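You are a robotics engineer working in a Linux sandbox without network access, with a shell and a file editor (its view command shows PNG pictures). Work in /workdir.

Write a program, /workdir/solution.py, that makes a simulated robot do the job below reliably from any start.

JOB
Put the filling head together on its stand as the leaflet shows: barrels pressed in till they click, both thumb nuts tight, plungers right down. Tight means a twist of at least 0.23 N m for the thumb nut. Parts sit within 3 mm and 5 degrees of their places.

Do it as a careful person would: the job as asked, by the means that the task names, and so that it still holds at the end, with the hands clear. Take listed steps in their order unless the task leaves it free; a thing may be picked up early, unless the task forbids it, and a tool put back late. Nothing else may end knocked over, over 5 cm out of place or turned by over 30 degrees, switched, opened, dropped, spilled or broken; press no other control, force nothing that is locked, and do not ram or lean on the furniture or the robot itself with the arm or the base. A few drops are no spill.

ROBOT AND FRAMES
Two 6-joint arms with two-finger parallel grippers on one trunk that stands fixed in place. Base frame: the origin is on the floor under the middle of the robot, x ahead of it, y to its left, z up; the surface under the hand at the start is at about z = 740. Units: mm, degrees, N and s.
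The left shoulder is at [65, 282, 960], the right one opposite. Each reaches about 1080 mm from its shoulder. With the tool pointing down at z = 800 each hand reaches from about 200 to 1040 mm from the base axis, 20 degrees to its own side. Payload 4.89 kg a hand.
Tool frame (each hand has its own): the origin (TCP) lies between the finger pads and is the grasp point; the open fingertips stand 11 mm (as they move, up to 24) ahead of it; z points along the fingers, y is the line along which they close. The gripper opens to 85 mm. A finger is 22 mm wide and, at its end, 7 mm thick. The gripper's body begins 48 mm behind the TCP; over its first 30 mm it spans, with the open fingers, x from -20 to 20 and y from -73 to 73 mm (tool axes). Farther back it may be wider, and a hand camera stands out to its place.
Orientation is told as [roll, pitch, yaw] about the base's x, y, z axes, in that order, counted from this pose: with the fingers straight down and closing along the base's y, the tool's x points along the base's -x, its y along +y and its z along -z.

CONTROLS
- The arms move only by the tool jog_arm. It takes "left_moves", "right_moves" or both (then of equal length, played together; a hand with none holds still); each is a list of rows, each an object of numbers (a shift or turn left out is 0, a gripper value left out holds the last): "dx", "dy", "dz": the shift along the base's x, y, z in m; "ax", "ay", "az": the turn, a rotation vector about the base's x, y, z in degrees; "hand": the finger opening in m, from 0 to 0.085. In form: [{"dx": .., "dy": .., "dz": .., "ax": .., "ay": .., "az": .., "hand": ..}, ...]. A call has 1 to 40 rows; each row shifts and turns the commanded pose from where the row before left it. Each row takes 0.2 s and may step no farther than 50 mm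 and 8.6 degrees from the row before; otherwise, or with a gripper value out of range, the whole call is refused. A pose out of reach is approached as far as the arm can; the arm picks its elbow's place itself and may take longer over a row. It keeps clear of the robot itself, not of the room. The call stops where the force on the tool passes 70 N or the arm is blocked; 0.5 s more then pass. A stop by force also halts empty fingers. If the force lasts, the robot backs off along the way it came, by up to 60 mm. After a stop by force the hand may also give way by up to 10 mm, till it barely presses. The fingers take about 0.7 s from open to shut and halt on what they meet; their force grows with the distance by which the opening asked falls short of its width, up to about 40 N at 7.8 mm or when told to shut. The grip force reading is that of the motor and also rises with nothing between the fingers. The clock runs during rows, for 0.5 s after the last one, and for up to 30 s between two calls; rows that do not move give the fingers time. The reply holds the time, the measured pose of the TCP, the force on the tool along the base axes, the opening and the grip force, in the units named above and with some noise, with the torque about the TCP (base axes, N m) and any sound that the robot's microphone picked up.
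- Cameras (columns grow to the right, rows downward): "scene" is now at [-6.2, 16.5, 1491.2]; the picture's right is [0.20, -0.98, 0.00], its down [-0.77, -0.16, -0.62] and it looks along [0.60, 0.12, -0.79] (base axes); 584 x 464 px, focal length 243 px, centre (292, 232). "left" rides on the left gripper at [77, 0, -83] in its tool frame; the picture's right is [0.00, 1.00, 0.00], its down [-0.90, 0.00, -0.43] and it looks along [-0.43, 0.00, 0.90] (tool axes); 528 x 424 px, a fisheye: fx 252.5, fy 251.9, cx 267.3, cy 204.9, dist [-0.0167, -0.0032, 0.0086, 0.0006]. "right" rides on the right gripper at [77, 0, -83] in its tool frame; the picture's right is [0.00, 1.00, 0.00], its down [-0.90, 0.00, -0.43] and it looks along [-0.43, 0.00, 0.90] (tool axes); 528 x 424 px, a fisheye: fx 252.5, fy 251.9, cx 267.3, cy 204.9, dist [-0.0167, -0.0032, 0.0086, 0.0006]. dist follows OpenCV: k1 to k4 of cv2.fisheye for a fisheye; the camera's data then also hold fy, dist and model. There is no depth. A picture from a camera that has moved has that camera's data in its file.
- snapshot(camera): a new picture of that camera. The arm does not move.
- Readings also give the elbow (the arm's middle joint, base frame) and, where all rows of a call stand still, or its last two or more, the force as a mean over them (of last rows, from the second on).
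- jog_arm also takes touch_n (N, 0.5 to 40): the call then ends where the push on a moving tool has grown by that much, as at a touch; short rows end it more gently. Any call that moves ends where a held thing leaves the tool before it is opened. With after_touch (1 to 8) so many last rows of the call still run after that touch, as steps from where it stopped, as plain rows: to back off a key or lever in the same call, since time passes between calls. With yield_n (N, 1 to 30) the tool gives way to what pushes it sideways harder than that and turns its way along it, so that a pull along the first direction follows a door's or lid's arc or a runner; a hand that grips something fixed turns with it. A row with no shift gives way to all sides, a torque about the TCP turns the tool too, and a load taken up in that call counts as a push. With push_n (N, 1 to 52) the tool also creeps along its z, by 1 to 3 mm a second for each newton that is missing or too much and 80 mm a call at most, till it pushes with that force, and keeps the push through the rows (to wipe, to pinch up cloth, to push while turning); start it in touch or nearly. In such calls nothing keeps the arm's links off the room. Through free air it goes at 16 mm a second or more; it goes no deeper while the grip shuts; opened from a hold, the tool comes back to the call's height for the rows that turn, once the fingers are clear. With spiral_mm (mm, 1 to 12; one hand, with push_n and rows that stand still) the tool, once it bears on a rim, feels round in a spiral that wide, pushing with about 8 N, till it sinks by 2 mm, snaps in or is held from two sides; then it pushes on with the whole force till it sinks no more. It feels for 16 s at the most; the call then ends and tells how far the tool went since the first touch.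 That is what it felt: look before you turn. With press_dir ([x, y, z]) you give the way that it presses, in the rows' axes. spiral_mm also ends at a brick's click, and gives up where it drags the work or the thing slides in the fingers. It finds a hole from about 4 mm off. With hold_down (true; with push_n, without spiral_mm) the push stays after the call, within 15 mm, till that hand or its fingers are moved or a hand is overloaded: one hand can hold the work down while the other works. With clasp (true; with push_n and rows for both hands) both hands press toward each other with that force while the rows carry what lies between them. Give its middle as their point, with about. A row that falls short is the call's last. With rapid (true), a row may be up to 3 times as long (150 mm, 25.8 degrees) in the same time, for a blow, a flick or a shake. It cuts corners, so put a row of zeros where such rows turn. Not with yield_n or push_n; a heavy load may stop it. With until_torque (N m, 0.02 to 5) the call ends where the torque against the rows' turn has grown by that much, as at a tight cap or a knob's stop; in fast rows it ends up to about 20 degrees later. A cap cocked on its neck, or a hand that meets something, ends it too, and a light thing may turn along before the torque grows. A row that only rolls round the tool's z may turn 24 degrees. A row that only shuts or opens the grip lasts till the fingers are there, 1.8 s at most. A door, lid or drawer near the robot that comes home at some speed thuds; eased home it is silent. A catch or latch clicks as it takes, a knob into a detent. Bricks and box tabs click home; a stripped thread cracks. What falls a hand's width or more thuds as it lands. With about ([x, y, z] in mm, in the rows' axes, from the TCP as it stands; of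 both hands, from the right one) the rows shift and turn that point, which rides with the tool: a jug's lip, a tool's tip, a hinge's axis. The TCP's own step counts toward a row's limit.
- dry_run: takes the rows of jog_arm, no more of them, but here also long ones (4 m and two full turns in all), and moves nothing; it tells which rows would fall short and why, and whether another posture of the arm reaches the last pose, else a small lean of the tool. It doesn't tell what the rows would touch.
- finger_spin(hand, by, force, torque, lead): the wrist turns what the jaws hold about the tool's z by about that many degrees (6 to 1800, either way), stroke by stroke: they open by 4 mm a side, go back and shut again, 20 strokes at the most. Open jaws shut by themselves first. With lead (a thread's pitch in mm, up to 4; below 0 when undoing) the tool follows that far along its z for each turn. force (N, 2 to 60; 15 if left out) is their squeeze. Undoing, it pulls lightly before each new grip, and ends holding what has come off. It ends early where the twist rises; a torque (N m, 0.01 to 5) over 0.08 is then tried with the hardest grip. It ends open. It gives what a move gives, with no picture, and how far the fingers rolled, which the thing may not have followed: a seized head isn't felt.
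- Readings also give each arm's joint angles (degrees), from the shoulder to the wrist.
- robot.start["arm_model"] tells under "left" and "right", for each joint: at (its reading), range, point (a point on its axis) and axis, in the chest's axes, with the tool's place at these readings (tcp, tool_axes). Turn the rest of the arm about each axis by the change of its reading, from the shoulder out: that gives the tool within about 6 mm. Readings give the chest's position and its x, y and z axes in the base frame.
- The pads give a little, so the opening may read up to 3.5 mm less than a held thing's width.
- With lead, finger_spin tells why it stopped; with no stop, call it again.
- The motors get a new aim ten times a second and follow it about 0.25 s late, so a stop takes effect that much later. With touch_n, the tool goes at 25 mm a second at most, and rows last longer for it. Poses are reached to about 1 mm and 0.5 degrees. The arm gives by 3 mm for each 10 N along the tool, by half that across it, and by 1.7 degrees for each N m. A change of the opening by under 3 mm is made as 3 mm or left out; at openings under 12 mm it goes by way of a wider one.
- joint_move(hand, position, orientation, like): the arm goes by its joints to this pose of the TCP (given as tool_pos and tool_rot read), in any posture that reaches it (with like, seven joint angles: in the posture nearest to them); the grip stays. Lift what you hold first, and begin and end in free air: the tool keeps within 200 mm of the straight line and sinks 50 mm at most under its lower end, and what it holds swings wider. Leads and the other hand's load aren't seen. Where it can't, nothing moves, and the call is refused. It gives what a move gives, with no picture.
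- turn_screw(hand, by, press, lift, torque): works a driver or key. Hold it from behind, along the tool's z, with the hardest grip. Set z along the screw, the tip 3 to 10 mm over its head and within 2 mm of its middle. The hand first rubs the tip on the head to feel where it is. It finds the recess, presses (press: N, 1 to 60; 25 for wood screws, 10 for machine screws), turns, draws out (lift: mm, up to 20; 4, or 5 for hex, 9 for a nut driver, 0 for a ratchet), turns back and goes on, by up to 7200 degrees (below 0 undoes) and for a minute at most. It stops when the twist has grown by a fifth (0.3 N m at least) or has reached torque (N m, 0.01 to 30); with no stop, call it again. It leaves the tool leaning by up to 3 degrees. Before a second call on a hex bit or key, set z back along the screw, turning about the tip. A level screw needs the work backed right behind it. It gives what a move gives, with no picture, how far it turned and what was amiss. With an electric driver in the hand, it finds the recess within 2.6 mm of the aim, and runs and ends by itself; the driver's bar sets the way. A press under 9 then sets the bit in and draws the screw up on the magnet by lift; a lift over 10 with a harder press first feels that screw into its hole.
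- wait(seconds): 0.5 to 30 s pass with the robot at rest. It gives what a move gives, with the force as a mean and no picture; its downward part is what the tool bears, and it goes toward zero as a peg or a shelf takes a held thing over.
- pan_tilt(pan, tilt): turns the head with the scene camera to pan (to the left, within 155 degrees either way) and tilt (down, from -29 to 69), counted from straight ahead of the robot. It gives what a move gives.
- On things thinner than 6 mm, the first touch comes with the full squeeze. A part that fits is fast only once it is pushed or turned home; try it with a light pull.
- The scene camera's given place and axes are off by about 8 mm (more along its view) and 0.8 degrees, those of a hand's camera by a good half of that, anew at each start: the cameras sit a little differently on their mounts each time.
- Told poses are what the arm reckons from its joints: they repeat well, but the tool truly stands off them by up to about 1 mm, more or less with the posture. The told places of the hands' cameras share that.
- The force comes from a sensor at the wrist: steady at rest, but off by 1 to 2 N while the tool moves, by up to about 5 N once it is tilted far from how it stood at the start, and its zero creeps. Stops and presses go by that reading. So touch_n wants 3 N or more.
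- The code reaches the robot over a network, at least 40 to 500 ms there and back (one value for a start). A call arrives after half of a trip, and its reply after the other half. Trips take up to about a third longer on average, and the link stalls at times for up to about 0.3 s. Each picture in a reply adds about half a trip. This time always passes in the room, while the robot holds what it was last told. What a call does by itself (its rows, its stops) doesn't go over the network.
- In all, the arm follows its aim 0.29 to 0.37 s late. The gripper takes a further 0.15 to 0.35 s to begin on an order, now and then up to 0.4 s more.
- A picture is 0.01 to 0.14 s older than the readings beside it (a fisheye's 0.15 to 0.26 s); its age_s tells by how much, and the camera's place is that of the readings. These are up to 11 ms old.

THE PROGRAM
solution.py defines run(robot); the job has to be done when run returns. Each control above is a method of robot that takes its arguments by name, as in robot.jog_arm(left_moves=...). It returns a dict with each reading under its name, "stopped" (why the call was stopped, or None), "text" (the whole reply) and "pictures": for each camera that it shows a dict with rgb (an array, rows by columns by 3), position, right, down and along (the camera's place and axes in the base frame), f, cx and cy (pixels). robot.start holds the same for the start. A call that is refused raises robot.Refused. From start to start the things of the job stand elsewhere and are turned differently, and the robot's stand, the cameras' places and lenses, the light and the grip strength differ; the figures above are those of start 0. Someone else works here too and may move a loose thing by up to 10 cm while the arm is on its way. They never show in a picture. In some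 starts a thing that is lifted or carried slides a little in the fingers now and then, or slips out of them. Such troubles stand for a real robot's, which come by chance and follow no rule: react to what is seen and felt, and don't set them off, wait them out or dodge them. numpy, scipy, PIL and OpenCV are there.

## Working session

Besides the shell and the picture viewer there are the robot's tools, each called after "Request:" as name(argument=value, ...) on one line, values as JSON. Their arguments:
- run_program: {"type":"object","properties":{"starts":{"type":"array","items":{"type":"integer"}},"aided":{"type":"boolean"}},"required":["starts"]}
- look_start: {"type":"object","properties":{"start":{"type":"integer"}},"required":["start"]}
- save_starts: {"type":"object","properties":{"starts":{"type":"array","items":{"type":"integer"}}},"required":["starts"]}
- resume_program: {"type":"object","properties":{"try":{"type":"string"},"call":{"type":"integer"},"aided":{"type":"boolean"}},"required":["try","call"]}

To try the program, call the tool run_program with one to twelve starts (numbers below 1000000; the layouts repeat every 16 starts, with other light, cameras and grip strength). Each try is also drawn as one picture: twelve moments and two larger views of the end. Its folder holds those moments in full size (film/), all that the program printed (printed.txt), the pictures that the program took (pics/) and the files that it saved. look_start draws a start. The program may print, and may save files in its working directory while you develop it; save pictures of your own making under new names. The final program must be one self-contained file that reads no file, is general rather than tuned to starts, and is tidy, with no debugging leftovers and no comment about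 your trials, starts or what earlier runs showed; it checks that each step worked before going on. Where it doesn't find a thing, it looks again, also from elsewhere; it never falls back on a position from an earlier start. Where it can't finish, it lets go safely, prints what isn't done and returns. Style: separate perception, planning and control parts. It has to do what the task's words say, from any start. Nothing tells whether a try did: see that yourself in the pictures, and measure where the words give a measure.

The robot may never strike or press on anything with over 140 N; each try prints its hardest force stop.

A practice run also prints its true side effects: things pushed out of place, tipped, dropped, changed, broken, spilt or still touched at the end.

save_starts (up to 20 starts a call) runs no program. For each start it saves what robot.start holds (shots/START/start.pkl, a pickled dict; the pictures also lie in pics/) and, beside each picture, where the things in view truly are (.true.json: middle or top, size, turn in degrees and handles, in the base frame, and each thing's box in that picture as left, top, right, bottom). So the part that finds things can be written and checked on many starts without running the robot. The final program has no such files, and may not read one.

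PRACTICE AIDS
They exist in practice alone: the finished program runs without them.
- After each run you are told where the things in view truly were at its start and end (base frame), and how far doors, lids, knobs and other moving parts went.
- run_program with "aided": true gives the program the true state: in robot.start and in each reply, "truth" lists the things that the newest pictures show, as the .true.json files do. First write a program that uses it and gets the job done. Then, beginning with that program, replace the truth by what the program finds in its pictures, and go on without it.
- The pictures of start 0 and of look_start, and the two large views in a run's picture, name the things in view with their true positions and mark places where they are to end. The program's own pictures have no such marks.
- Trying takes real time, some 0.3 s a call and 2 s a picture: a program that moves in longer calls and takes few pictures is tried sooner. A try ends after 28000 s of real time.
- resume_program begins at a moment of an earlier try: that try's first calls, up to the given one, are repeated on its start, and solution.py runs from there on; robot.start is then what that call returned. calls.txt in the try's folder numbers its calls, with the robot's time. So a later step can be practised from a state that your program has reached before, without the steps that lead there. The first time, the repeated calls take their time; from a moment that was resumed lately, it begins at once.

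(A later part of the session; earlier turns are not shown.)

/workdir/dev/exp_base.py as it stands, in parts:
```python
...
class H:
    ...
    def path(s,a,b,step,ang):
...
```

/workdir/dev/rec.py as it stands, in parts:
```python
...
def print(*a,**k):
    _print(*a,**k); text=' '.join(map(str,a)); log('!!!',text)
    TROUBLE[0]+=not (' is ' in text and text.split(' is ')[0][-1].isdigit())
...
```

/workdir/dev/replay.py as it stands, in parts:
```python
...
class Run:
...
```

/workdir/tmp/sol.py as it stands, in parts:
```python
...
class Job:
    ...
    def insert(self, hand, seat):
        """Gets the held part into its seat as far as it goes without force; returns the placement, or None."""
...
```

```bash
cd /workdir; cat > tmp/q1.py <<'E'
import sys; sys.path.insert(0,'dev')
from replay import *
r=Run('012_start19')
for n in list(range(104,121))+list(range(242,256)):
    c=r.calls[n]
    if c[0]!='snapshot':
        print(n,c[0],c[2]['right_ft_force'],c[2]['right_torque'],c[2]['right_tool_pos'],c[2]['right_tool_rot'])
print(r.calls[109][2]['text'])
print(r.calls[253][2]['text'])
E
OMP_NUM_THREADS=1 python3 tmp/q1.py; sed -n 95,115p tmp/src_011/n_hand.py; grep -n "spiral" runs/011_start0/log.txt | cut -c1-330 | head -20
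```

```text
104 jog_arm [-0.2, 0.0, -0.6] [-0.03, 0.0, -0.05] [400.9, 246.4, 807.7] [0.0, 34.6, 118.7]
105 jog_arm [-0.2, -1.4, 0.9] [0.05, 0.09, 0.13] [617.5, 44.7, 890.8] [-0.3, -55.2, 60.3]
107 jog_arm [0.6, -1.6, 0.1] [0.15, 0.09, 0.22] [616.8, 44.7, 890.9] [-0.3, -55.2, 60.3]
109 jog_arm [0.3, -1.5, -0.1] [0.22, -0.01, 0.17] [616.8, 45.6, 846.4] [-0.6, -55.5, 60.5]
110 jog_arm [-0.1, -1.7, -0.1] [0.19, 0.01, 0.17] [616.8, 45.2, 890.6] [-0.6, -55.5, 60.5]
111 jog_arm [0.5, -1.6, 0.1] [0.16, 0.08, 0.22] [616.8, 45.2, 890.2] [0.0, -54.8, 60.0]
114 jog_arm [0.1, -1.8, 0.1] [0.27, -0.01, 0.21] [616.9, 45.0, 846.6] [-0.2, -55.3, 60.3]
115 jog_arm [-0.8, -1.7, 0.6] [0.28, 0.02, 0.19] [618.2, 44.9, 846.9] [-0.1, -55.2, 60.2]
116 jog_arm [-0.4, -1.6, -1.1] [0.3, 0.07, 0.24] [617.9, 45.7, 845.6] [-0.1, -55.4, 60.3]
117 jog_arm [1.4, -2.4, -0.6] [0.28, 0.02, 0.27] [617.0, 45.8, 845.8] [-0.3, -55.5, 60.4]
118 jog_arm [0.8, -1.6, 0.6] [0.25, -0.04, 0.15] [613.5, 43.7, 849.8] [-0.6, -55.8, 60.7]
119 jog_arm [0.4, -1.5, 0.3] [0.25, 0.05, 0.23] [615.0, 42.5, 849.3] [0.1, -55.9, 60.1]
120 jog_arm [0.4, -0.9, 1.2] [0.2, 0.05, 0.2] [617.3, 41.5, 849.9] [-0.3, -55.5, 60.5]
242 jog_arm [-0.5, 0.1, 0.3] [-0.05, -0.07, -0.01] [623.4, -79.8, 947.5] [-0.4, -2.4, 15.2]
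243 jog_arm [-0.6, -0.2, 2.1] [0.0, 0.08, 0.0] [624.8, -78.5, 931.0] [-0.4, -2.3, 15.2]
244 jog_arm [-0.8, 0.1, -0.7] [-0.03, -0.11, -0.01] [625.2, -78.8, 947.3] [-0.4, -2.4, 15.2]
245 jog_arm [-0.6, 0.8, -0.2] [-0.14, -0.07, -0.02] [624.4, -79.9, 946.6] [0.3, -2.1, 14.7]
248 jog_arm [-0.8, 0.2, 0.0] [-0.06, -0.13, 0.01] [624.6, -78.9, 930.9] [0.3, -2.1, 14.7]
249 jog_arm [-0.2, 0.3, 0.6] [-0.06, -0.04, -0.03] [626.4, -78.9, 932.3] [0.3, -2.1, 14.7]
250 jog_arm [-0.2, 0.7, 0.8] [-0.13, -0.05, -0.01] [625.3, -76.5, 932.0] [0.2, -2.1, 14.7]
251 jog_arm [0.4, -1.3, 1.1] [-0.02, 0.04, 0.01] [623.6, -78.5, 930.7] [0.2, -2.0, 14.7]
252 jog_arm [0.4, -0.4, 1.1] [0.02, -0.04, 0.01] [623.9, -79.2, 921.5] [0.0, -2.2, 14.7]
253 finger_spin [0.7, 0.3, 0.4] [-0.05, 0.1, -0.02] [623.5, -78.8, 919.2] [1.5, 1.2, -135.3]
254 finger_spin [-0.5, 0.8, 0.1] [-0.13, -0.09, -0.01] [623.9, -78.9, 917.3] [-1.0, -1.2, 46.5]
255 jog_arm [-0.7, 0.6, 0.3] [-0.11, -0.12, 0.0] [623.9, -78.9, 917.3] [-1.0, -1.2, 46.5]
clock: 351.5
left_tool_pos: [668.1, 129.6, 1047.1]
left_tool_rot: [-0.2, 25.2, 59.8]
left_ft_force: [-0.2, -0.2, -1.1]
left_torque: [-0.03, 0.06, -0.01]
left_width: 31.3
left_finger_force: 0.0
left_joint angles: [5.8, 26.5, 0.0, 71.6, 87.3, 67.2, 63.4]
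left_elbow: [248.1, 394.1, 1340.1]
right_tool_pos: [616.8, 45.6, 846.4]
right_tool_rot: [-0.6, -55.5, 60.5]
right_ft_force: [0.3, -1.5, -0.1]
right_torque: [0.22, -0.01, 0.17]
right_width: 28.1
right_finger_force: 39.3
right_joint angles: [18.4, 43.9, 0.0, 111.5, 203.0, 57.0, -26.9]
right_elbow: [338.0, -320.0, 1266.1]
right joints allow a turn about the tool's z of: [200.0, -140.0]
chest position: [-0.0, -0.0, 960.0]
chest axes: [[1.0, 0.0, 0.0], [0.0, 1.0, 0.0], [0.0, 0.0, 1.0]]
head pan, tilt: [-3.3, 61.0]
stopped in row 26 (right hand): the force on the tool changed by as much as was asked; the commanded pose now lies on the row's line, as far along as the tool got
clock: 850.5
left_tool_pos: [709.0, 68.0, 972.9]
left_tool_rot: [0.2, 40.3, 60.3]
left_ft_force: [0.9, -0.9, 0.0]
left_mean force: [1.08, -0.55, 0.12]
left_torque: [0.07, 0.18, -0.13]
left_width: 40.0
left_finger_force: 0.1
left_joint angles: [6.4, 39.8, 0.0, 64.5, 85.6, 53.7, 60.5]
left_elbow: [329.9, 383.2, 1286.1]
right_tool_pos: [623.5, -78.8, 919.2]
right_tool_rot: [1.5, 1.2, -135.3]
right_ft_force: [0.7, 0.3, 0.4]
right_mean force: [0.57, 0.08, 0.44]
right_torque: [-0.05, 0.1, -0.02]
right_width: 41.2
right_finger_force: 0.1
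right_joint angles: [19.7, 26.7, 0.0, 90.9, 119.3, 90.8, 155.0]
right_elbow: [236.9, -349.1, 1340.1]
chest position: [-0.0, -0.0, 960.0]
chest axes: [[1.0, 0.0, 0.0], [0.0, 1.0, 0.0], [0.0, 0.0, 1.0]]
head pan, tilt: [-3.3, 61.0]
fingers rolled: 1050.0
strokes: 7
            if norm(self.pose.p - goal.p) < 0.25 and norm(rotvec(goal.R @ self.pose.R.T)) < 0.2:
                break
            self.follow([goal], 10)

    def feel(self, shift, pace, touch=TOUCH):
        """Makes a straight move of so many mm a row that ends at a touch; returns how much of it is left."""
        goal, count = self.pose.p + shift, int(np.ceil(norm(shift) / pace))
        if count:
            self.jog([row(Pose(), Pose(shift / count))] * count + STILL, touch_n=touch)
        return float((goal - self.pose.p) @ unit(shift))

    def feel_for_hole(self, push):
        """Bears on a rim and feels round till the part sinks in."""
        self.jog(STILL, push_n=push, spiral_mm=4, press_dir=[0, 0, -1])

    def shut(self):
        self.jog([{"hand": 0.0}] + STILL)

    def hold(self, part, held):
        self.part, self.held, self.width = part, held, self.opening
        part.pose = self.pose * held
66:  #46 t167 l jog 2 {'push_n': 10, 'spiral_mm': 4, 'press_dir': [0, 0, -1]} [611.3 68.7 836.2] F[1 -0 -2] w28.1 stopped in row 2 (left hand): it sank and bears again, or is held from two sides; the commanded pose is now the measured one ['the left tool went since the first touch: [0.3, 0.4, -0.2]']
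207:  #157 t501 l jog 2 {'push_n': 10, 'spiral_mm': 4, 'press_dir': [0, 0, -1]} [605.1 19.7 871.8] F[1 -1 6] w21.6  ['the left tool went since the first touch: [-2.6, 1.2, -0.2]']
236:  #180 t577 l jog 2 {'push_n': 10, 'spiral_mm': 4, 'press_dir': [0, 0, -1]} [602.6 113.0 861.3] F[-0 0 1] w21.6 stopped in row 2 (left hand): it sank and bears again, or is held from two sides; the commanded pose is now the measured one ['the left tool went since the first touch: [0.5, 0.3, -9.6]']
377:  #290 t1104 l jog 2 {'push_n': 10, 'spiral_mm': 4, 'press_dir': [0, 0, -1]} [623.8 23.7 1014.8] F[-0 0 7] w21.6  ['the left tool went since the first touch: [-0.3, -0.2, -1.8]']
380:  #293 t1125 l jog 2 {'push_n': 10, 'spiral_mm': 4, 'press_dir': [0, 0, -1]} [624.2 23.4 1013.1] F[-2 0 8] w21.6  ['the left tool went since the first touch: [0.6, -0.6, -1.5]']
382:  #295 t1146 l jog 2 {'push_n': 10, 'spiral_mm': 4, 'press_dir': [0, 0, -1]} [627.1 23.6 932.6] F[0 0 -0] w21.3  ['the left tool went since the first touch: [1.9, 0.1, -80.2]']
```

```bash
cd /workdir; cat src/e_parts.py
```

```text
# ======================================================================================================
# Perception: the parts
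# ======================================================================================================

# How a pose may vary (shifts, then turns): on a level top, freely, in a seat, and between the fingers.
FLAT, FREE = np.array([1, 1, 1e-3, 1e-3, 1e-3, 2.5]), np.array([1, 1, 1, 2.5, 2.5, 2.5])
SEATED, PINCHED = np.array([0.5, 0.5, 1.5, 0.7, 0.7, 0.3]), np.array([1, 0.3, 1, 0.15, 2, 0.15])


class Fit(namedtuple("Fit", "pose match share")):
    """A part's pose, with how well its colour (match) and its edges (share) agree with the pictures."""

    @property
    def merit(self):
        return self.match + self.share

    @property
    def sound(self):
        return self.match > 0.5 and self.merit > 0.92

    @property
    def certain(self):
        return self.sound and self.merit > 1.25


def best_fit(fits):
    return max(fits, key=lambda fit: fit.merit, default=None)


class Sight:
    """The rays of some views that pass through a region, each with its vote for one kind of part."""

    def __init__(self, evidence, region, spacing):
        self.kind, self.views, self.hiders = evidence.kind, list(evidence.layers), evidence.hiders
        steps, bundles = spread(norm(region.half), spacing), [np.zeros((0, 8))]
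        for view, layer in evidence.layers.items():
            eye = view.pose.p
            rays = Pose(region.pose.p - eye, axes_along(region.pose.p - eye)).to_world(grid(steps, steps, [0]))
            rays = unit(rays[np.isfinite(region.entry(eye, rays))])
            seen = sample(layer, view.project(eye + rays))
            bundles.append(np.hstack([np.tile(eye, (len(rays), 1)), rays, seen])[seen[:, 1] > 0])
        bundles = np.vstack(bundles)
        self.eyes, self.rays, self.votes, self.depths = bundles[:, :3], bundles[:, 3:6], bundles[:, 6], bundles[:, 7]
        self.ray_area = spacing ** 2

    def covered(self, poses, margin=0):
        """For each pose of the part, the rays on which its colour would show."""
        places, axes = np.array([pose.p for pose in poses]), np.array([pose.R for pose in poses])
        eyes, rays = (self.eyes - places[:, None]) @ axes, self.rays @ axes
        return np.any([solid.grown(margin).entry(eyes, rays) < self.depths + 2 for solid in self.kind.painted], axis=0)

    def scores(self, poses):
        return np.concatenate([self.covered(poses[i:i + 8]) @ self.votes for i in range(0, len(poses), 8)])

    def match(self, pose):
        """From 0 to 1, how well the colour fills the part's outline and ends there; low where little is seen."""
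        inside, around, shown = self.covered([pose])[0], self.covered([pose], 6)[0], (self.votes + 1) / 2
        return shown @ inside / (inside.sum() + 0.7 * shown @ (around & ~inside) + 50 / self.ray_area)


def near(solids, points, reach):
    return [solid for solid in solids if np.min(solid.distance(points)) < reach]


def showing(views, point, count):
    """So many views that have the point in their picture: near ones, from sides that differ."""
    views, chosen = [view for view in views if view.sees(point, 20)], []
    while views and len(chosen) < count:
        def drawback(view):
            apart = min([angle(view.pose.p - point, other.pose.p - point) for other in chosen] + [20])
            return norm(point - view.pose.p) * (2 - apart / 20)
        chosen.append(min(views, key=drawback))
        views.remove(chosen[-1])
    return chosen


def body_middle(kind, pose):
    return Pose(pose.to_world(kind.blob))


def resting_guesses(kind, tilt, seed, reach, step):
    """Poses in which the part rests at this tilt on the table, with its colour's middle near the seed.

    Reach (along the part and across it) and step say how far from it and how densely.
    """
    guesses, span = [], 180 if kind.reversible else 360
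    for yaw in [0] if kind.round and tilt % 180 == 0 else np.arange(0, span, min(20, 400 / kind.size + 2)):
        axes = turn(yaw * Z) @ turn(tilt * Y) if kind.round else turn((yaw + 90) * Z)
        offset = axes @ kind.blob * [1, 1, 0] - kind.height(axes) * Z
        shifts = grid(spread(reach[0], step), spread(reach[1], step), [0]) @ turn(-yaw * Z)
        guesses += [Pose(seed - offset + shift, axes) for shift in shifts]
    return guesses


def climb(sight, pose, spreads, pivot=None):
    """Searches at random, ever closer, for the nearby pose that the colours back best."""
    random, pivot = np.random.default_rng(1), pivot or body_middle(sight.kind, pose)
    offset, middle = pivot.inverse() * pose, np.zeros(6)
    for _ in range(5):
        steps = middle + spreads * random.standard_normal((16 * np.sum(spreads > 0.05), 6))
        elite = steps[np.argsort(-sight.scores([pivot.nudged(step) * offset for step in steps]))[:len(steps) // 6]]
        middle, spreads = elite.mean(axis=0), 0.7 * elite.std(axis=0) + 0.3 * spreads
    return pivot.nudged(middle) * offset


def clearest_rod(views, poses):
    """Of these poses of a plunger, the one in which the flanks of its rod, collar and piston show best."""
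    heights = np.arange(-55, 42, 4)
    radii = np.max([solid.half[0] * (np.abs(heights - solid.pose.p[2]) < solid.half[2]) for solid in PLUNGER.solids], axis=0)
    axes = np.array([pose.axis for pose in poses])[:, None]
    middles, scores = np.array([pose.p for pose in poses])[:, None] + heights[:, None] * axes, 0
    for view in views:
        aside = unit(np.cross(axes, middles - view.pose.p))
        inner, outer = ([sample(view.rgb, view.project(middles + side * (radii[:, None] + step) * aside)) for side in (-1, 1)]
                        for step in (-1.5, 1.5))
        contrast = norm(np.subtract(inner, outer)).min(axis=0) * view.sees(middles)
        scores += np.sqrt(np.minimum(contrast, 40)).sum(axis=1)
    return poses[scores.argmax()]


def aim_rod(sight, pose, table):
    """A plunger's pose with its knob where it is, and its rod turned to where the pictures show it."""
    knob = pose.to_world(PLUNGER.blob)
    for spacing, reach in ((3, 180), (0.8, 4)):
        axes = [axis for axis in directions(pose.axis, reach, spacing) if knob[2] - 105 * axis[2] > table]
        pose = clearest_rod(sight.views, [Pose(knob - PLUNGER.blob[2] * axis, axes_along(axis)) for axis in axes] + [pose])
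    return pose


def refine(sight, pose, spreads, pivot=None):
    """The fit that the part's edges give, starting from this pose."""
    kind = sight.kind
    pose, share = fit_edges(kind.solids, pose, sight.views, near(sight.hiders, pose.p, 150), spreads, (3, 2, 1.5),
                            2.5 if kind.round else 5, kind.holes, pivot or body_middle(kind, pose))
    return Fit(pose, sight.match(pose), share)


def intrusion(kind, pose, solids, table):
    """How deep the part would lie in the table or in another solid; below zero, how far it keeps from them."""
    skin = pose.to_world(kind.skin)
    return max([table - skin[:, 2].min()] + [-solid.distance(skin).min() for solid in solids])


def close_sight(evidence, pose):
    kind = evidence.kind
    return Sight(evidence, kind.body.moved(pose).grown(20 if kind is NOZZLE else 12), kind.grain)


def fit_resting(sight, pose, spreads, table):
    """Refines the pose of a loose part, and doubts it the more, the deeper it would lie in other things."""
    if sight.kind is PLUNGER:
        pose, spreads = aim_rod(sight, pose, table), FREE
    fit = refine(sight, pose, 2 * spreads)
    doubt = 0.02 * (spreads is FREE) + 0.05 * max(0, intrusion(sight.kind, fit.pose, sight.hiders, table) - 0.7)
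    return fit._replace(share=fit.share - doubt)


def fit_on_table(evidence, seed):
    """The fits of a part that rests on the table and explains the colour over the seed."""
    kind = evidence.kind
    coarse = Sight(evidence, post(*seed[:2], 2 * kind.size, seed[2], seed[2] + 30), 2 * kind.grain)
    most = 0
    for tilt in kind.tilts:
        long = kind.size > 20 and not (kind.round and tilt == 0)
        guesses = resting_guesses(kind, tilt, seed, (kind.size if long else 9, 9), 3 * kind.grain)
        scores = coarse.scores(guesses) * coarse.ray_area
        if scores.max() < 0.6 * most + 30:
            continue
        pose, most = guesses[scores.argmax()], max(most, scores.max())
        sight = close_sight(evidence, pose)
        if not long:
            middle = np.mean([guesses[i].to_world(kind.blob) for i in np.argsort(-scores)[:len(scores) // 9 + 1]], axis=0)
            guesses = resting_guesses(kind, tilt, np.r_[middle[:2], seed[2]], (3.6, 3.6), 2.4)
            pose = guesses[sight.scores(guesses).argmax()]
        pose = climb(sight, pose, (3 if long else 2) * FLAT)
        yield fit_resting(sight, pose, FLAT, seed[2])
        if near(evidence.hiders, pose.to_world(kind.skin), 2.5):
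            yield fit_resting(sight, climb(sight, pose, 1.8 * FREE), FREE, seed[2])


def search_area(scene, around, cell):
    """The map of the table, or of its part round a point."""
    low, high = np.maximum(scene.bounds[0], [-500, -640]), np.minimum(scene.bounds[1], [500, 640])
    if around is not None:
        middle = np.clip(scene.station.to_local(around)[:2], low, high)
        low, high = np.maximum(low, middle - 220), np.minimum(high, middle + 220)
    return TableMap(scene.station, low, high, cell)


def table_seeds(evidence, table):
    """Points on the table, best first, over which the views agree on the colour."""
    total, count = evidence.votes(table.points(12 if evidence.kind.round else 6))
    backing = cv2.GaussianBlur(total / (count + 0.25), (0, 0), 1.5)
    for _ in range(12):
        index = np.unravel_index(backing.argmax(), backing.shape)
        if backing[index] > 0.2:
            cv2.circle(backing, (int(index[1]), int(index[0])), 7 if evidence.kind.round else 20, -1, -1)
            yield table.place(index)


class Hull:
    """The space over a map of the table in cells, each with how well the views agree on the colour there."""

    def __init__(self, evidence, table, shunned):
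        self.kind, self.cell, self.corner = evidence.kind, table.cell, Pose(table.place((0, 0)), table.frame.R)
        shape = table.shape + (int(220 / self.cell),)
        self.points = self.corner.to_world(grid(*map(np.arange, shape)) * self.cell)
        total, count = np.zeros((2, len(self.points)))
        for view in evidence.layers:
            hopeful = np.flatnonzero(total > 0.5 * count - 2.9)
            votes, seen = evidence.of([view]).votes(self.points[hopeful])
            total[hopeful] += votes
            count[hopeful] += seen
        self.backing = (total / (count + 1)).reshape(shape)
        self.promise = gaussian_filter(self.backing, 4 / self.cell).ravel() * (count > 1.5)
        self.drop(shunned, 12)

    def drop(self, solids, margin):
        """Takes no more seeds from within or near these solids."""
        for solid in solids:
            cells = np.flatnonzero(self.promise > 0)
            self.promise[cells[solid.distance(self.points[cells]) < margin]] = 0

    def seeds(self):
        for _ in range(8):
            if self.promise.max() > 0.15:
                seed = self.points[self.promise.argmax()]
                self.drop([Box(Pose(seed), [0, 0, 0])], 12 + self.kind.size / 3)
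                yield seed

    def guesses(self, seed):
        """Poses of the part, turned any way, that pass through the seed and fill the hull best."""
        kind = self.kind
        core = np.vstack([solid.pose.to_world(grid(*[spread(half, 10) for half in solid.half])) for solid in kind.painted])
        axes = Rotation.random(12000 if kind is PLATE else 600, random_state=3).as_matrix()
        steps = np.outer(spread(kind.size - 10, 10), np.eye(3)[kind.body.half.argmax()]) if kind.size > 20 else [0 * Z]
        places, scores = [seed - axes @ (kind.blob + step) for step in steps], []
        for place in places:
            cells = self.corner.to_local(place[:, None] + core @ axes.transpose(0, 2, 1)) / self.cell
            scores.append(map_coordinates(self.backing, np.moveaxis(cells, 2, 0), order=0, cval=-1).sum(axis=1))
        best = np.unravel_index(np.argsort(-np.ravel(scores))[:100 if kind.size > 20 else 300], np.shape(scores))
        return [Pose(places[step][turned], axes[turned]) for step, turned in zip(*best)]


def fit_anyhow(evidence, guesses, table):
    """The fits of a part that may lean or lie on other things, from guesses of its pose."""
    kind = evidence.kind
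    coarse = Sight(evidence, kind.body.moved(guesses[0]).grown(30), 2 * kind.grain)
    starts = []
    for index in np.argsort(-coarse.scores(guesses)):
        if len(starts) < 3 and all(abs(guesses[index].axis @ start.axis) < 0.85 for start in starts):
            starts.append(guesses[index])
    for start in starts + ([] if kind.reversible or kind is PLUNGER else [turned_over(kind, starts[0])]):
        turns = [3, 12, 3] if kind is PLATE else [5, 5, 0] if kind is BARREL else [14, 14, 0]
        pose = climb(coarse, start, np.r_[4, 4, 4, turns])
        sight = close_sight(evidence, pose)
        yield fit_resting(sight, climb(sight, pose, np.r_[1.5, 1.5, 1.5, np.divide(turns, 2)]), FREE, table)


def turned_over(kind, pose):
    return pose * Pose(2 * kind.blob, turn(180 * X))


def overlap(kind, pose, other):
    return np.mean(kind.body.moved(other).distance(pose.to_world(kind.body.grown(-3).skin(4))) < 0) > 0.1


def fit_upright(evidence, pose, rise):
    """The fit of a part that stands in a rack or a seat: at this pose, or so much higher at the most."""
    body = evidence.kind.body.moved(pose.shifted(rise / 2 * Z))
    sight = Sight(evidence, type(body)(body.pose, body.half + [14, 14, 14 + rise / 2]), evidence.kind.grain)
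    guesses = [pose] + [pose.shifted(height * Z) for height in np.arange(2, rise + 0.1, 2)]
    return best_fit(refine(sight, guesses[index], SEATED) for index in {0, sight.scores(guesses).argmax()})


def find_parts(kind, scene, views, wanted, around=None):
    """Up to so many parts of the kind that the scene doesn't hold yet, the most certain first."""
    evidence, fits = Evidence(kind, views, scene), []

    def chosen():
        distinct = []
        for fit in sorted(fits, key=lambda fit: -fit.merit):
            if fit.sound and not any(overlap(kind, fit.pose, other.pose) for other in distinct):
                distinct.append(fit)
        return distinct[:wanted]

    def unexplained(point):
        certain = [fit for fit in chosen() if fit.certain]
        return len(certain) < wanted and all(kind.body.moved(fit.pose).distance(point) > 6 for fit in certain)

    places = [(scene.station * Pose(place), 0) for place in RACKED.get(kind, [])]
    for pose, rise in places + [(scene.seat(kind, index), kind.entry) for index in scene.open_seats(kind)]:
        if all(norm(part.pose.p - pose.p) > 10 for part in scene.parts if part.kind is kind):
            fit = fit_upright(evidence.of(showing(views, pose.p, 6)), pose, rise)
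            fits += [fit] * int(fit.share > 0.35)
    for seed in table_seeds(evidence, search_area(scene, around, 3.0)):
        if unexplained(seed + 10 * Z) and kind is not PLATE:
            fits += fit_on_table(evidence.of(showing(views, seed, 6)), seed)
    if sum(fit.certain for fit in chosen()) < wanted:
        hull = Hull(evidence, search_area(scene, around, 5.0), scene.surroundings)
        hull.drop([kind.body.moved(fit.pose) for fit in chosen() if fit.certain], 8)
        for seed in hull.seeds():
            if unexplained(seed):
                fits += fit_anyhow(evidence.of(showing(views, seed, 6)), hull.guesses(seed), scene.table)
    return [Part(kind, fit.pose) for fit in chosen()]


def fit_again(part, view, scene):
    """The fit of a resting part in a new, close view, near where it was."""
    sight = close_sight(Evidence(part.kind, [view], scene, [part]), part.pose)
    kept, slid = (refine(sight, pose, FLAT) for pose in (part.pose, climb(sight, part.pose, 2 * FLAT)))
    return slid if slid.merit > kept.merit + 0.03 else kept


def fit_held(part, tool, views, scene):
    """The fit of a part that may have slid between the fingers of the tool."""
    sight = close_sight(Evidence(part.kind, views, scene, [part]), part.pose)
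    pivot = tool.nudged([0, 0, 12, 0, 0, 0])
    poses = [climb(sight, part.pose, 4 * PINCHED, pivot)]
    if part.kind is PLUNGER:
        slides = grid(np.arange(-4, 5, 2), [0], np.arange(-8, 13, 2), [0], np.arange(-20, 21), [0])
        offset = pivot.inverse() * part.pose
        poses.append(clearest_rod(views, [pivot.nudged(slide) * offset for slide in slides]))
    kept = refine(sight, part.pose, PINCHED / (4 - 1.5 * len(views)), pivot)
    slid = best_fit(refine(sight, pose, 2 * PINCHED, pivot) for pose in poses)
    return slid if slid.merit > kept.merit + 0.05 else kept
```

```bash
cd /workdir; cat dev/lib.py; cat src/c_camera.py; cat src/d_station.py
```

```text
import sys,pickle,glob,json,time,os
sys.path.insert(0,'/workdir/dev')
import build
open('/workdir/tmp/sol.py','w').write(build.source())
sys.path.insert(0,'/workdir/tmp')
from sol import *
import sol
np.set_printoptions(precision=2,suppress=True,linewidth=170)
def tool_of(rep,h): return Pose(rep[h+'_tool_pos'],Rotation.from_euler('xyz',rep[h+'_tool_rot'],degrees=True).as_matrix()@TOOL_DOWN)
def truths(i):
    T=[]
    for f in glob.glob(f'/workdir/shots/{i%16}/pics/*.true.json'):
        for t in json.load(open(f))['things']:
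            if not any(t['name']==u['name'] and t['centre']==u['centre'] for u in T): T.append(t)
    return T
def true_station(i):
    t=[t for t in truths(i) if t['name']=='guide plate'][0]
    return Pose([t['centre'][0]+120,t['centre'][1],740])
def survey(i,ks=range(7),with_start=True):
    d=pickle.load(open(glob.glob(f'/workdir/runs/0[01][09]_start{i}/survey.pkl')[0],'rb')); s=d['start']
    cams={h:Camera(s['pictures'][h],tool_of(s,h)) for h in('left','right')}
    V0=[View(cams[h],s['pictures'][h],tool_of(s,h),85) for h in cams]
    V=[View(cams[x['h']],x['pic'],tool_of(x['rep'],x['h']),85) for x in d['shots'] if x['k'] in ks]
    T=truths(i)
    for x in d['shots']:
        for t in x['truth']:
            if not any(t['name']==u['name'] and norm(np.subtract(t['centre'],u['centre']))<3 for u in T): T.append(t)
    return s,cams,V0,V,T
def calibrated(i,ks=range(7)):
    s,cams,V0,V,T=survey(i,ks); st,m=pickle.load(open(f'/workdir/tmp/cal{i}_7.pkl','rb'))
    for h,c in cams.items(): c.mount,c.arm_error=m[h]
    return s,cams,V0,V,T,st
def canvas(v,k=2): return cv2.resize(np.clip(v.rgb[:,:,::-1],0,255).astype(np.uint8),None,fx=k,fy=k,interpolation=cv2.INTER_CUBIC)
def dots(im,px,k,col=(0,0,255),r=1):
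    for p in px:
        if np.all(np.abs(p)<2000): cv2.circle(im,(int((p[0]+.5)*k),int((p[1]+.5)*k)),r,col,-1)
def sheet(ims,cols,out='/workdir/tmp/a.png'):
    h=max(i.shape[0] for i in ims); w=max(i.shape[1] for i in ims)
    ims=[cv2.copyMakeBorder(i,0,h-i.shape[0],0,w-i.shape[1],0) for i in ims]
    while len(ims)%cols: ims.append(np.zeros_like(ims[0]))
    cv2.imwrite(out,np.vstack([np.hstack(ims[i:i+cols]) for i in range(0,len(ims),cols)]))
NAME={'nozzle':'filling nozzle','barrel':'dosing barrel','guide plate':'guide plate','thumb nut':'thumb nut','plunger':'dosing plunger'}
def crop(v,k,poses,size=130,mask=True,extra=12):
    c=poses[0].p; px=v.project(c); r=252*(k.skin[:,2].max()+extra if k is not PLATE else 125)/norm(c-v.pose.p); h=size/2
    M=np.float32([[h/r,0,h-px[0]*h/r],[0,h/r,h-px[1]*h/r]])
    out=[cv2.warpAffine(np.clip(v.rgb[:,:,::-1],0,255).astype(np.uint8),M,(size,size),flags=cv2.INTER_CUBIC)]
    if mask: out.append(cv2.warpAffine(np.dstack([v.colour(k)*200]*3).astype(np.uint8),M,(size,size)))
    for im in out:
        for q,col in zip(poses,((0,0,255),(0,255,255),(255,0,255))):
            S=placed(k.solids,q); P=v.project(visible_edges(S,v.pose.p,S,2)[0]); dots(im,P@M[:,:2].T+M[:,2]-.5,1,col,0)
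    return out
def scene_of(i):
    sc=pickle.load(open(f'/workdir/tmp/scene{i}.pkl','rb'))
    for p in sc.parts: p.kind=[k for k in KINDS if k.name==p.kind][0]
    return sc
# ======================================================================================================
# Perception: cameras and colours
# ======================================================================================================

TABLE_COLOUR = np.array([0.235, 0.330, 0.435])


class Camera:
    """The fisheye camera on one hand: its lens, its place on the tool and its colour balance."""

    def __init__(self, picture, tool):
        self.size = picture["rgb"].shape[1::-1]
        self.focal = np.array([picture["f"], picture["fy"]])
        self.centre = np.array([picture["cx"], picture["cy"]])
        self.distortion = np.r_[np.asarray(picture["dist"])[::-1], 1]
        told = Pose(picture["position"], axes_from(picture["along"], picture["down"]))
        self.mount = tool.inverse() * told
        self.arm_error = np.zeros(3)
        self.gains = np.ones(3)
        offsets = (grid(*map(np.arange, self.size)) - self.centre) / self.focal
        angles = np.linspace(0, 1.5, 300)
        off_axis = np.interp(norm(offsets), angles * np.polyval(self.distortion, angles ** 2), angles)[:, None]
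        rays = np.hstack([unit(offsets) * np.sin(off_axis), np.cos(off_axis)])
        self.rays = rays.reshape(*self.size, 3).transpose(1, 0, 2)
        self.field = self.rays[..., 2] > np.cos(np.radians(58))

    def pixels(self, points):
        """Where points, given in the camera's axes, appear."""
        radius = norm(points[..., :2]) + 1e-9
        off_axis = np.arctan2(radius, points[..., 2])
        bent = off_axis * np.polyval(self.distortion, np.minimum(off_axis, 1.5) ** 2)
        return points[..., :2] * (bent / radius)[..., None] * self.focal + self.centre

    def depth_map(self, solids):
        """For each pixel the distance to the nearest of the solids, which are given in the camera's axes."""
        depth = np.full(self.field.shape, np.inf)
        for solid in solids:
            outline = self.pixels(solid.edges(np.zeros(3), max(solid.half.max() / 4, 3))[0])
            low = np.clip(outline.min(axis=0) - 12, 0, self.size).astype(int)
            high = np.clip(outline.max(axis=0) + 12, 0, self.size).astype(int)
            window = slice(low[1], high[1]), slice(low[0], high[0])
            depth[window] = np.minimum(depth[window], solid.entry(np.zeros(3), self.rays[window]))
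        return depth


def ramp(value, low, high):
    return np.clip((value - low) / (high - low), 0, 1)


def sample(image, pixels, how=cv2.INTER_LINEAR):
    """The image's values at the pixels; zero outside it."""
    flat = pixels.reshape(-1, 2).astype(np.float32)
    padded = np.resize(flat, (len(flat) // 1024 + 1, 1024, 2))
    values = cv2.remap(np.asarray(image, np.float32), padded, None, how).reshape(-1, *image.shape[2:])
    return values[:len(flat)].reshape(pixels.shape[:-1] + image.shape[2:])


class View:
    """One picture, with the tool's pose, the fingers' opening and the other arm's solids when it was taken."""

    def __init__(self, camera, picture, tool, opening, other_arm=()):
        self.camera, self.tool, self.opening, self.other_arm = camera, tool, opening, other_arm
        self.rgb = np.asarray(picture["rgb"], np.float32)
        self._balance()
        self.rgb = cv2.GaussianBlur(self.rgb, (0, 0), 0.7)

    @property
    def pose(self):
        return self.tool.shifted(self.camera.arm_error) * self.camera.mount

    def project(self, points):
        return self.camera.pixels(self.pose.to_local(points))

    def _balance(self):
        """Takes the camera's colour cast out by the table's blue, where enough of that is in view."""
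        rays = self.camera.rays[::4, ::4] @ self.pose.R.T
        colours = cv2.blur(self.rgb, (3, 3))[::4, ::4][rays[..., 2] < -0.4]
        red, green, blue = colours.T
        colours = colours[(blue > 1.3 * red) & (blue > 1.1 * green) & (blue > 60) & (blue < 245)]
        if len(colours) > 1000:
            self.camera.gains = TABLE_COLOUR / np.median(colours / colours.sum(axis=1, keepdims=True), axis=0)
        self.rgb = self.rgb * self.camera.gains.astype(np.float32)

    def depth_map(self, solids):
        return self.camera.depth_map(placed(solids, self.pose.inverse()))

    def hand_solids(self, margin):
        return [solid.grown(margin) for solid in finger_solids(round(self.opening)) + PALM_SOLIDS[:2]]

    def clear_of_hand(self, margin):
        """Mask of the pixels that show the room, and not the gripper or the lens's rim."""
        solids = placed(self.hand_solids(margin), self.camera.mount.inverse())
        return self.camera.field & np.isinf(self.camera.depth_map(solids))

    @cached_property
    def hand_depth(self):
        """The distance to the robot's own body for each pixel, and zero outside the lens's field."""
        depth = self.camera.depth_map(placed(self.hand_solids(0.5), self.camera.mount.inverse()))
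        return np.where(self.camera.field, np.minimum(depth, self.depth_map(self.other_arm)), 0).astype(np.float32)

    def sees(self, points, slack=0):
        return sample(self.hand_depth, self.project(points), cv2.INTER_NEAREST) > norm(points - self.pose.p) - slack

    def colour(self, kind):
        """For each pixel, from 0 to 1, how much it looks like that kind of part; with None, like the table."""
        total = self.rgb.sum(axis=2)
        red, green, blue = np.moveaxis(self.rgb / (total[..., None] + 20), 2, 0)
        if kind is NOZZLE:
            return ramp(green - blue, -0.04, 0.02) * ramp(green - red, 0.09, 0.15)
        if kind is BARREL:
            amber = (ramp(red - blue, 0.005, 0.035) * ramp(green - blue, 0.20, 0.15) * ramp(red - green, 0.16, 0.12)
                     * ramp(red - green, -0.015, 0.005))
            return cv2.morphologyEx(amber, cv2.MORPH_CLOSE, np.ones((5, 5)))
        if kind is NUT:
            brass = ramp(green - blue, 0.05, 0.11) * ramp(red - green, -0.12, -0.07) * ramp(red - green, 0.22, 0.17)
            glare, shade = ramp(total, 560, 620), ramp(blue - green, 0.06, 0.03) * ramp(total, 300, 240)
            return np.maximum(brass, 0.6 * np.maximum(glare, shade))
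        if kind is PLUNGER:
            return ramp(red - green, 0.07, 0.14) * ramp(green - blue, 0.09, 0.05)
        if kind is PLATE:
            return ramp(green - red, 0.05, 0.03) * ramp(red - blue, 0.02, 0.0) * ramp(total, 480, 330)
        return ramp(blue - red, 0.06, 0.11) * ramp(blue - green, 0.0, 0.03) * ramp(green - red, 0.03, 0.05)


class EdgeMatch:
    """Points on a model's edges, and where those edges are found in one view."""

    STEP = 0.25

    def __init__(self, view, points, tangents, usable):
        """The points are where the edges are expected; usable masks the pixels that may be searched."""
        self.view = view
        pixels = view.project(points)
        along = view.project(points + 0.5 * tangents) - pixels
        self.index = np.flatnonzero((sample(usable, pixels) > 0.99) & (norm(along) > 0.08))
        self.pixels = pixels[self.index]
        self.normals = unit(along[self.index]) @ [[0, 1], [-1, 0]]

    def keep(self, mask):
        self.index, self.pixels, self.normals = self.index[mask], self.pixels[mask], self.normals[mask]

    def _contrast(self, reach):
        offsets = np.arange(-reach - 0.5, reach + 0.6, self.STEP)
        line = sample(self.view.rgb, self.pixels[:, None] + offsets[:, None] * self.normals[:, None], cv2.INTER_CUBIC)
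        return offsets[2:-2], norm(line[:, 4:] - line[:, :-4])

    def slide(self, reach):
        """Shifts all points together to where they lie on the most edges."""
        offsets, contrast = self._contrast(1.5 * reach)
        shifts = grid(*[np.arange(-reach, reach + 0.1, 0.75)] * 2)
        columns = np.round((self.normals @ shifts.T - offsets[0]) / self.STEP).astype(int)
        support = np.take_along_axis(np.sqrt(np.minimum(contrast, 60)), columns, axis=1)
        self.pixels = self.pixels + shifts[support.sum(axis=0).argmax()]

    def snap(self, reach, least=10):
        """Moves each point across its edge onto the nearest strong step in the picture, or drops it."""
        offsets, contrast = self._contrast(reach)
        before, middle, after = contrast[:, :-2], contrast[:, 1:-1], contrast[:, 2:]
        merit = middle * (middle > after) * (middle >= before) * np.exp(-0.5 * (offsets[1:-1] / reach) ** 2)
        best = np.arange(len(merit)), merit.argmax(axis=1)
        fine = (before[best] - after[best]) / (before[best] - 2 * middle[best] + after[best] - 1e-6) / 2
        self.pixels = self.pixels + (offsets[best[1] + 1] + self.STEP * fine)[:, None] * self.normals
        self.keep(merit[best] > least)

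    def errors(self, points, pose):
        """In pixels across the edges, for these model points seen by the camera at this pose."""
        shown = self.view.camera.pixels(pose.to_local(points[self.index]))
        return np.sum((shown - self.pixels) * self.normals, axis=1)


def visible_edges(solids, eye, hiders, spacing):
    points, tangents = map(np.vstack, zip(*[solid.edges(eye, spacing) for solid in solids]))
    seen = unhidden(points, eye, hiders)
    return points[seen], tangents[seen]


def fit_edges(solids, pose, views, hiders, spreads, reaches, spacing, marks=(), pivot=None):
    """Refines the pose of a body (solids, and flat marks on them, in its own frame) on its edges.

    The spreads tell how far it may be off, in shifts along and turns about the axes of pivot.
    Returns the pose and the share of the expected edges that are found in their places.
    """
    pivot = pivot or pose
    offset, values, share = pivot.inverse() * pose, np.zeros(6), 0.0

    def residuals(trial):
        to_body = (pivot.nudged(trial) * offset).inverse()
        return np.concatenate([match.errors(points, to_body * match.view.pose) for match, points in found])

    for reach in reaches:
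        found, expected = [], 10
        for view in views:
            points, tangents = visible_edges(solids + list(marks), pose.to_local(view.pose.p), solids, spacing)
            shown = pose.to_world(points)
            seen = unhidden(shown, view.pose.p, hiders) & view.sees(shown)
            match = EdgeMatch(view, shown[seen], tangents[seen] @ pose.R.T, view.camera.field)
            if len(match.index) > 5:
                expected += len(match.index)
                match.snap(reach)
                found.append((match, points[seen]))
        if found:
            values = robust_step(residuals, values, 0, spreads, 0.4 + reach / 8)
            pose, share = pivot.nudged(values) * offset, np.exp(-(residuals(values) / 0.8) ** 2).sum() / expected
    return pose, share
# ======================================================================================================
# Perception: the station
# ======================================================================================================

class TableMap:
    """A grid on the table, seen from above."""

    def __init__(self, frame, low, high, cell):
        self.frame, self.cell = frame, cell
        self.xs, self.ys = (np.arange(a, b, cell) for a, b in zip(low, high))
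        self.shape = len(self.xs), len(self.ys)

    def points(self, height):
        return self.frame.to_world(grid(self.xs, self.ys, [height])).reshape(*self.shape, 3)

    def place(self, index):
        return self.frame.to_world([self.xs[index[0]], self.ys[index[1]], 0])


def find_station_roughly(views):
    """The station's frame to within a centimetre or so, and a score near 1 where the match is good."""
    cell = 5.0
    table = TableMap(Pose([0, 0, TABLE_HEIGHT]), (150, -750), (1150, 750), cell)
    tops = [solid for solid in FIXED_SOLIDS + [Box(PLATE_REST, [18, 108, 4])] if solid.half[:2].prod() > 900]
    heights = [0] + [solid.pose.p[2] + solid.half[2] for solid in tops]
    masks = [view.clear_of_hand(8) for view in views]
    signs = [mask * (1 - 2 * view.colour(None)) for view, mask in zip(views, masks)]
    layers = []
    for height in heights:
        pixels = [view.project(table.points(height)) for view in views]
        layers.append(sum(map(sample, signs, pixels)) / np.maximum(1, sum(map(sample, masks, pixels))))
    patch = TableMap(Pose(), (-350, -350), (351, 351), cell).points(0)
    best = -np.inf, None
    for yaw in range(-45, 46, 3):
        local = patch @ turn(yaw * Z)
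        gaps = np.array([solid.distance(local + solid.pose.p[2] * Z) for solid in tops])
        around = ((gaps.min(axis=0) > 8) & (gaps.min(axis=0) < 35)).astype(float)
        kernels = [-around / around.sum()] + list((gaps < 0) / np.sum(gaps < 0))
        score = sum(cv2.filter2D(layer, -1, kernel, borderType=cv2.BORDER_CONSTANT)
                    for layer, kernel in zip(layers, kernels))
        if score.max() > best[0]:
            best = score.max(), Pose(table.place(np.unravel_index(score.argmax(), score.shape)), turn(yaw * Z))
    return best[1], best[0]


def calibrate(views, rough):
    """Fits the station's frame and the cameras' mounts to the fixtures' edges.

    Returns the frame and, for the worse camera, the share of the expected edges that lie within a pixel.
    """
    cameras = list(dict.fromkeys(view.camera for view in views))
    mounts = [camera.mount for camera in cameras]
    spreads = [30, 30, 1, 5] + [7, 7, 7, 0.5, 0.5, 0.5, 0.4, 0.4, 0.4] * len(cameras)
    values = np.zeros(len(spreads))

    def apply(trial):
        for camera, mount, own in zip(cameras, mounts, trial[4:].reshape(-1, 9)):
            camera.mount, camera.arm_error = mount.nudged(own), own[6:]
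        return rough.nudged(np.r_[trial[:3], 0, 0, trial[3]])

    def residuals(trial):
        frame = apply(trial)
        return np.concatenate([match.errors(points, frame.inverse() * match.view.pose) for match, points, _ in found])

    for slide, reach in ((15, 2), (8, 2), (4, 2), (0, 2), (0, 1.5)):
        station, found = apply(values), []
        usable = {camera: next(view for view in views if view.camera is camera).clear_of_hand(2 + slide / 3)
                  for camera in cameras}
        for view, fixture in product(views, LANDMARKS):
            points, tangents = visible_edges(fixture.solids + fixture.holes, station.to_local(view.pose.p), FIXED_SOLIDS, 5)
            match = EdgeMatch(view, station.to_world(points), tangents @ station.R.T, usable[view.camera])
            expected = len(match.index)
            if expected > 40:
                if slide:
                    match.slide(slide)
                match.snap(reach)
                found.append((match, points, expected))
        if not found:
            return rough, 0.0
        values = robust_step(residuals, values, 0, spreads, 0.4 + slide / 12)
    station, tally = apply(values), {camera: np.array([0, 1]) for camera in cameras}
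    for match, points, expected in found:
        tally[match.view.camera] += np.sum(np.abs(match.errors(points, station.inverse() * match.view.pose)) < 1), expected
    return station, min(hits / expected for hits, expected in tally.values())


class Evidence:
    """What some views show of one kind's colour (None: the table's), where nothing known hides or explains it."""

    def __init__(self, kind, views, scene, without=(), margin=0):
        self.kind, self.hiders = kind, [solid.grown(margin) for solid in scene.solids(without)]
        twins = [solid.moved(part.pose).grown(1.5) for part in scene.parts
                 if part.kind is kind and part not in without for solid in kind.painted]
        self.layers = {view: self._layer(view, twins) for view in views}

    def _layer(self, view, twins):
        depth = np.minimum(np.minimum(view.depth_map(self.hiders), view.hand_depth), 1e4)
        return np.dstack([2 * view.colour(self.kind) - 1, depth * np.isinf(view.depth_map(twins))]).astype(np.float32)

    def of(self, views):
        """The same, from these views alone."""
        part = copy(self)
        part.layers = {view: self.layers[view] for view in views}
        return part

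    def votes(self, points):
        """For each point the sum of the views' votes, from -1 to 1 each, and how many views see it."""
        total, count = np.zeros((2,) + points.shape[:-1])
        for view, layer in self.layers.items():
            local = view.pose.to_local(points)
            vote, depth = np.moveaxis(sample(layer, view.camera.pixels(local), cv2.INTER_NEAREST), -1, 0)
            seen = depth > norm(local) - 3
            total += vote * seen
            count += seen
        return total, count


def table_bounds(table, bare):
    """The rectangle (low and high corner, in the station's frame) in which the table's top shows."""
    xs, ys = table.xs[bare.sum(axis=1) * table.cell > 150], table.ys[bare.sum(axis=0) * table.cell > 150]
    return np.array([[xs.min(), ys.min()], [xs.max(), ys.max()]])


def find_leaflets(scene, views, table, covered):
    """Tent cards, from their footprints among the covered cells, each then fitted to its edges."""
    patch = TableMap(Pose(), (-260, -260), (261, 261), table.cell).points(0)
    footprint = block(0, 0, LEAFLET_HALF_DEPTH, LEAFLET_HALF_WIDTH, -99, 99)
    covered, solids = covered.astype(np.float32), []
    for _ in range(2):
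        best = 0.9, None
        for yaw in range(-40, 41, 2):
            local = patch @ turn(yaw * Z)
            gap = footprint.distance(local)
            border = (np.abs(gap) < 20) & (local[..., 0] < 50)
            inner, outer = border & (gap < 0), border & (gap > 0)
            kernel = 0.5 * inner / inner.sum() + 0.5 * (gap < 0) / np.sum(gap < 0) - outer / outer.sum()
            score = cv2.filter2D(covered, -1, kernel, borderType=cv2.BORDER_CONSTANT)
            if score.max() > best[0]:
                place = table.place(np.unravel_index(score.argmax(), score.shape))
                best = score.max(), Pose(place, scene.station.R @ turn(yaw * Z))
        if best[1] is None:
            break
        covered[footprint.moved(best[1]).distance(table.points(0)) < 10] = 0
        pose, _ = fit_edges(leaflet_solids(), best[1], views, scene.fixtures, [5, 5, 0.01, 0.01, 0.01, 1.5], (5, 3), 12)
        solids += placed(leaflet_solids(), pose)
    return solids


def find_surroundings(scene, views):
    """Enters the table's extent, the wall behind it and the leaflets into the scene."""
    table = TableMap(scene.station, (-500, -900), (500, 700), 4.0)
    total, count = Evidence(None, views, scene).votes(table.points(0))
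    bare = total + count > 1.5
    scene.bounds = table_bounds(table, total > 0.7 * count + 0.1)
    on_table = (table.xs <= scene.bounds[1, 0])[:, None] & (table.ys <= scene.bounds[1, 1])
    wall = block(scene.bounds[1, 0] + 50, 0, 50, 1500, 0, 1500).moved(scene.station)
    scene.surroundings = [wall] + find_leaflets(scene, views, table, (1.0 - 2 * bare) * (count > 0) * on_table)


def find_clutter(scene, views):
    """Enters a box over each patch of the table that something unknown covers."""
    table = TableMap(scene.station, scene.bounds[0] + 25, scene.bounds[1] - 25, 4.0)
    points = table.points(0)
    total, count = Evidence(None, views, scene, margin=4).votes(points)
    covered = (total + count < 0.5) & (count > 1)
    for leaf in scene.surroundings[1:]:
        covered &= leaf.distance(points) > 110 * (leaf.pose.to_local(points)[..., 0] * leaf.pose.axis[0] > 0) + 12
    covered = cv2.morphologyEx(covered.astype(np.uint8), cv2.MORPH_OPEN, np.ones((4, 4)))
    scene.clutter = []
    for column, row, columns, rows, _ in cv2.connectedComponentsWithStats(covered)[2][1:]:
        half = np.array([rows, columns]) * table.cell / 2
        box = block(table.xs[row] + half[0] - 2, table.ys[column] + half[1] - 2, *(half + 3), 0, 85)
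        scene.clutter.append(box.moved(scene.station))


def align_to_stand(view, scene, without=()):
    """Takes the arm's error out of a view, so that the stand and the parts fitted to it appear in their places."""
    fitted = [part for part in scene.parts if part.seat is not None]
    solids = STAND.solids + [solid for part in fitted for solid in placed(part.solids, scene.station.inverse())]
    pose, _ = fit_edges(solids, scene.station, [view], scene.part_solids(fitted + list(without)),
                        [0.25] * 3 + [1e-3] * 3, (2, 1.5), 4, STAND.holes)
    view.tool = view.tool.shifted(scene.station.p - pose.p)
    return view
```

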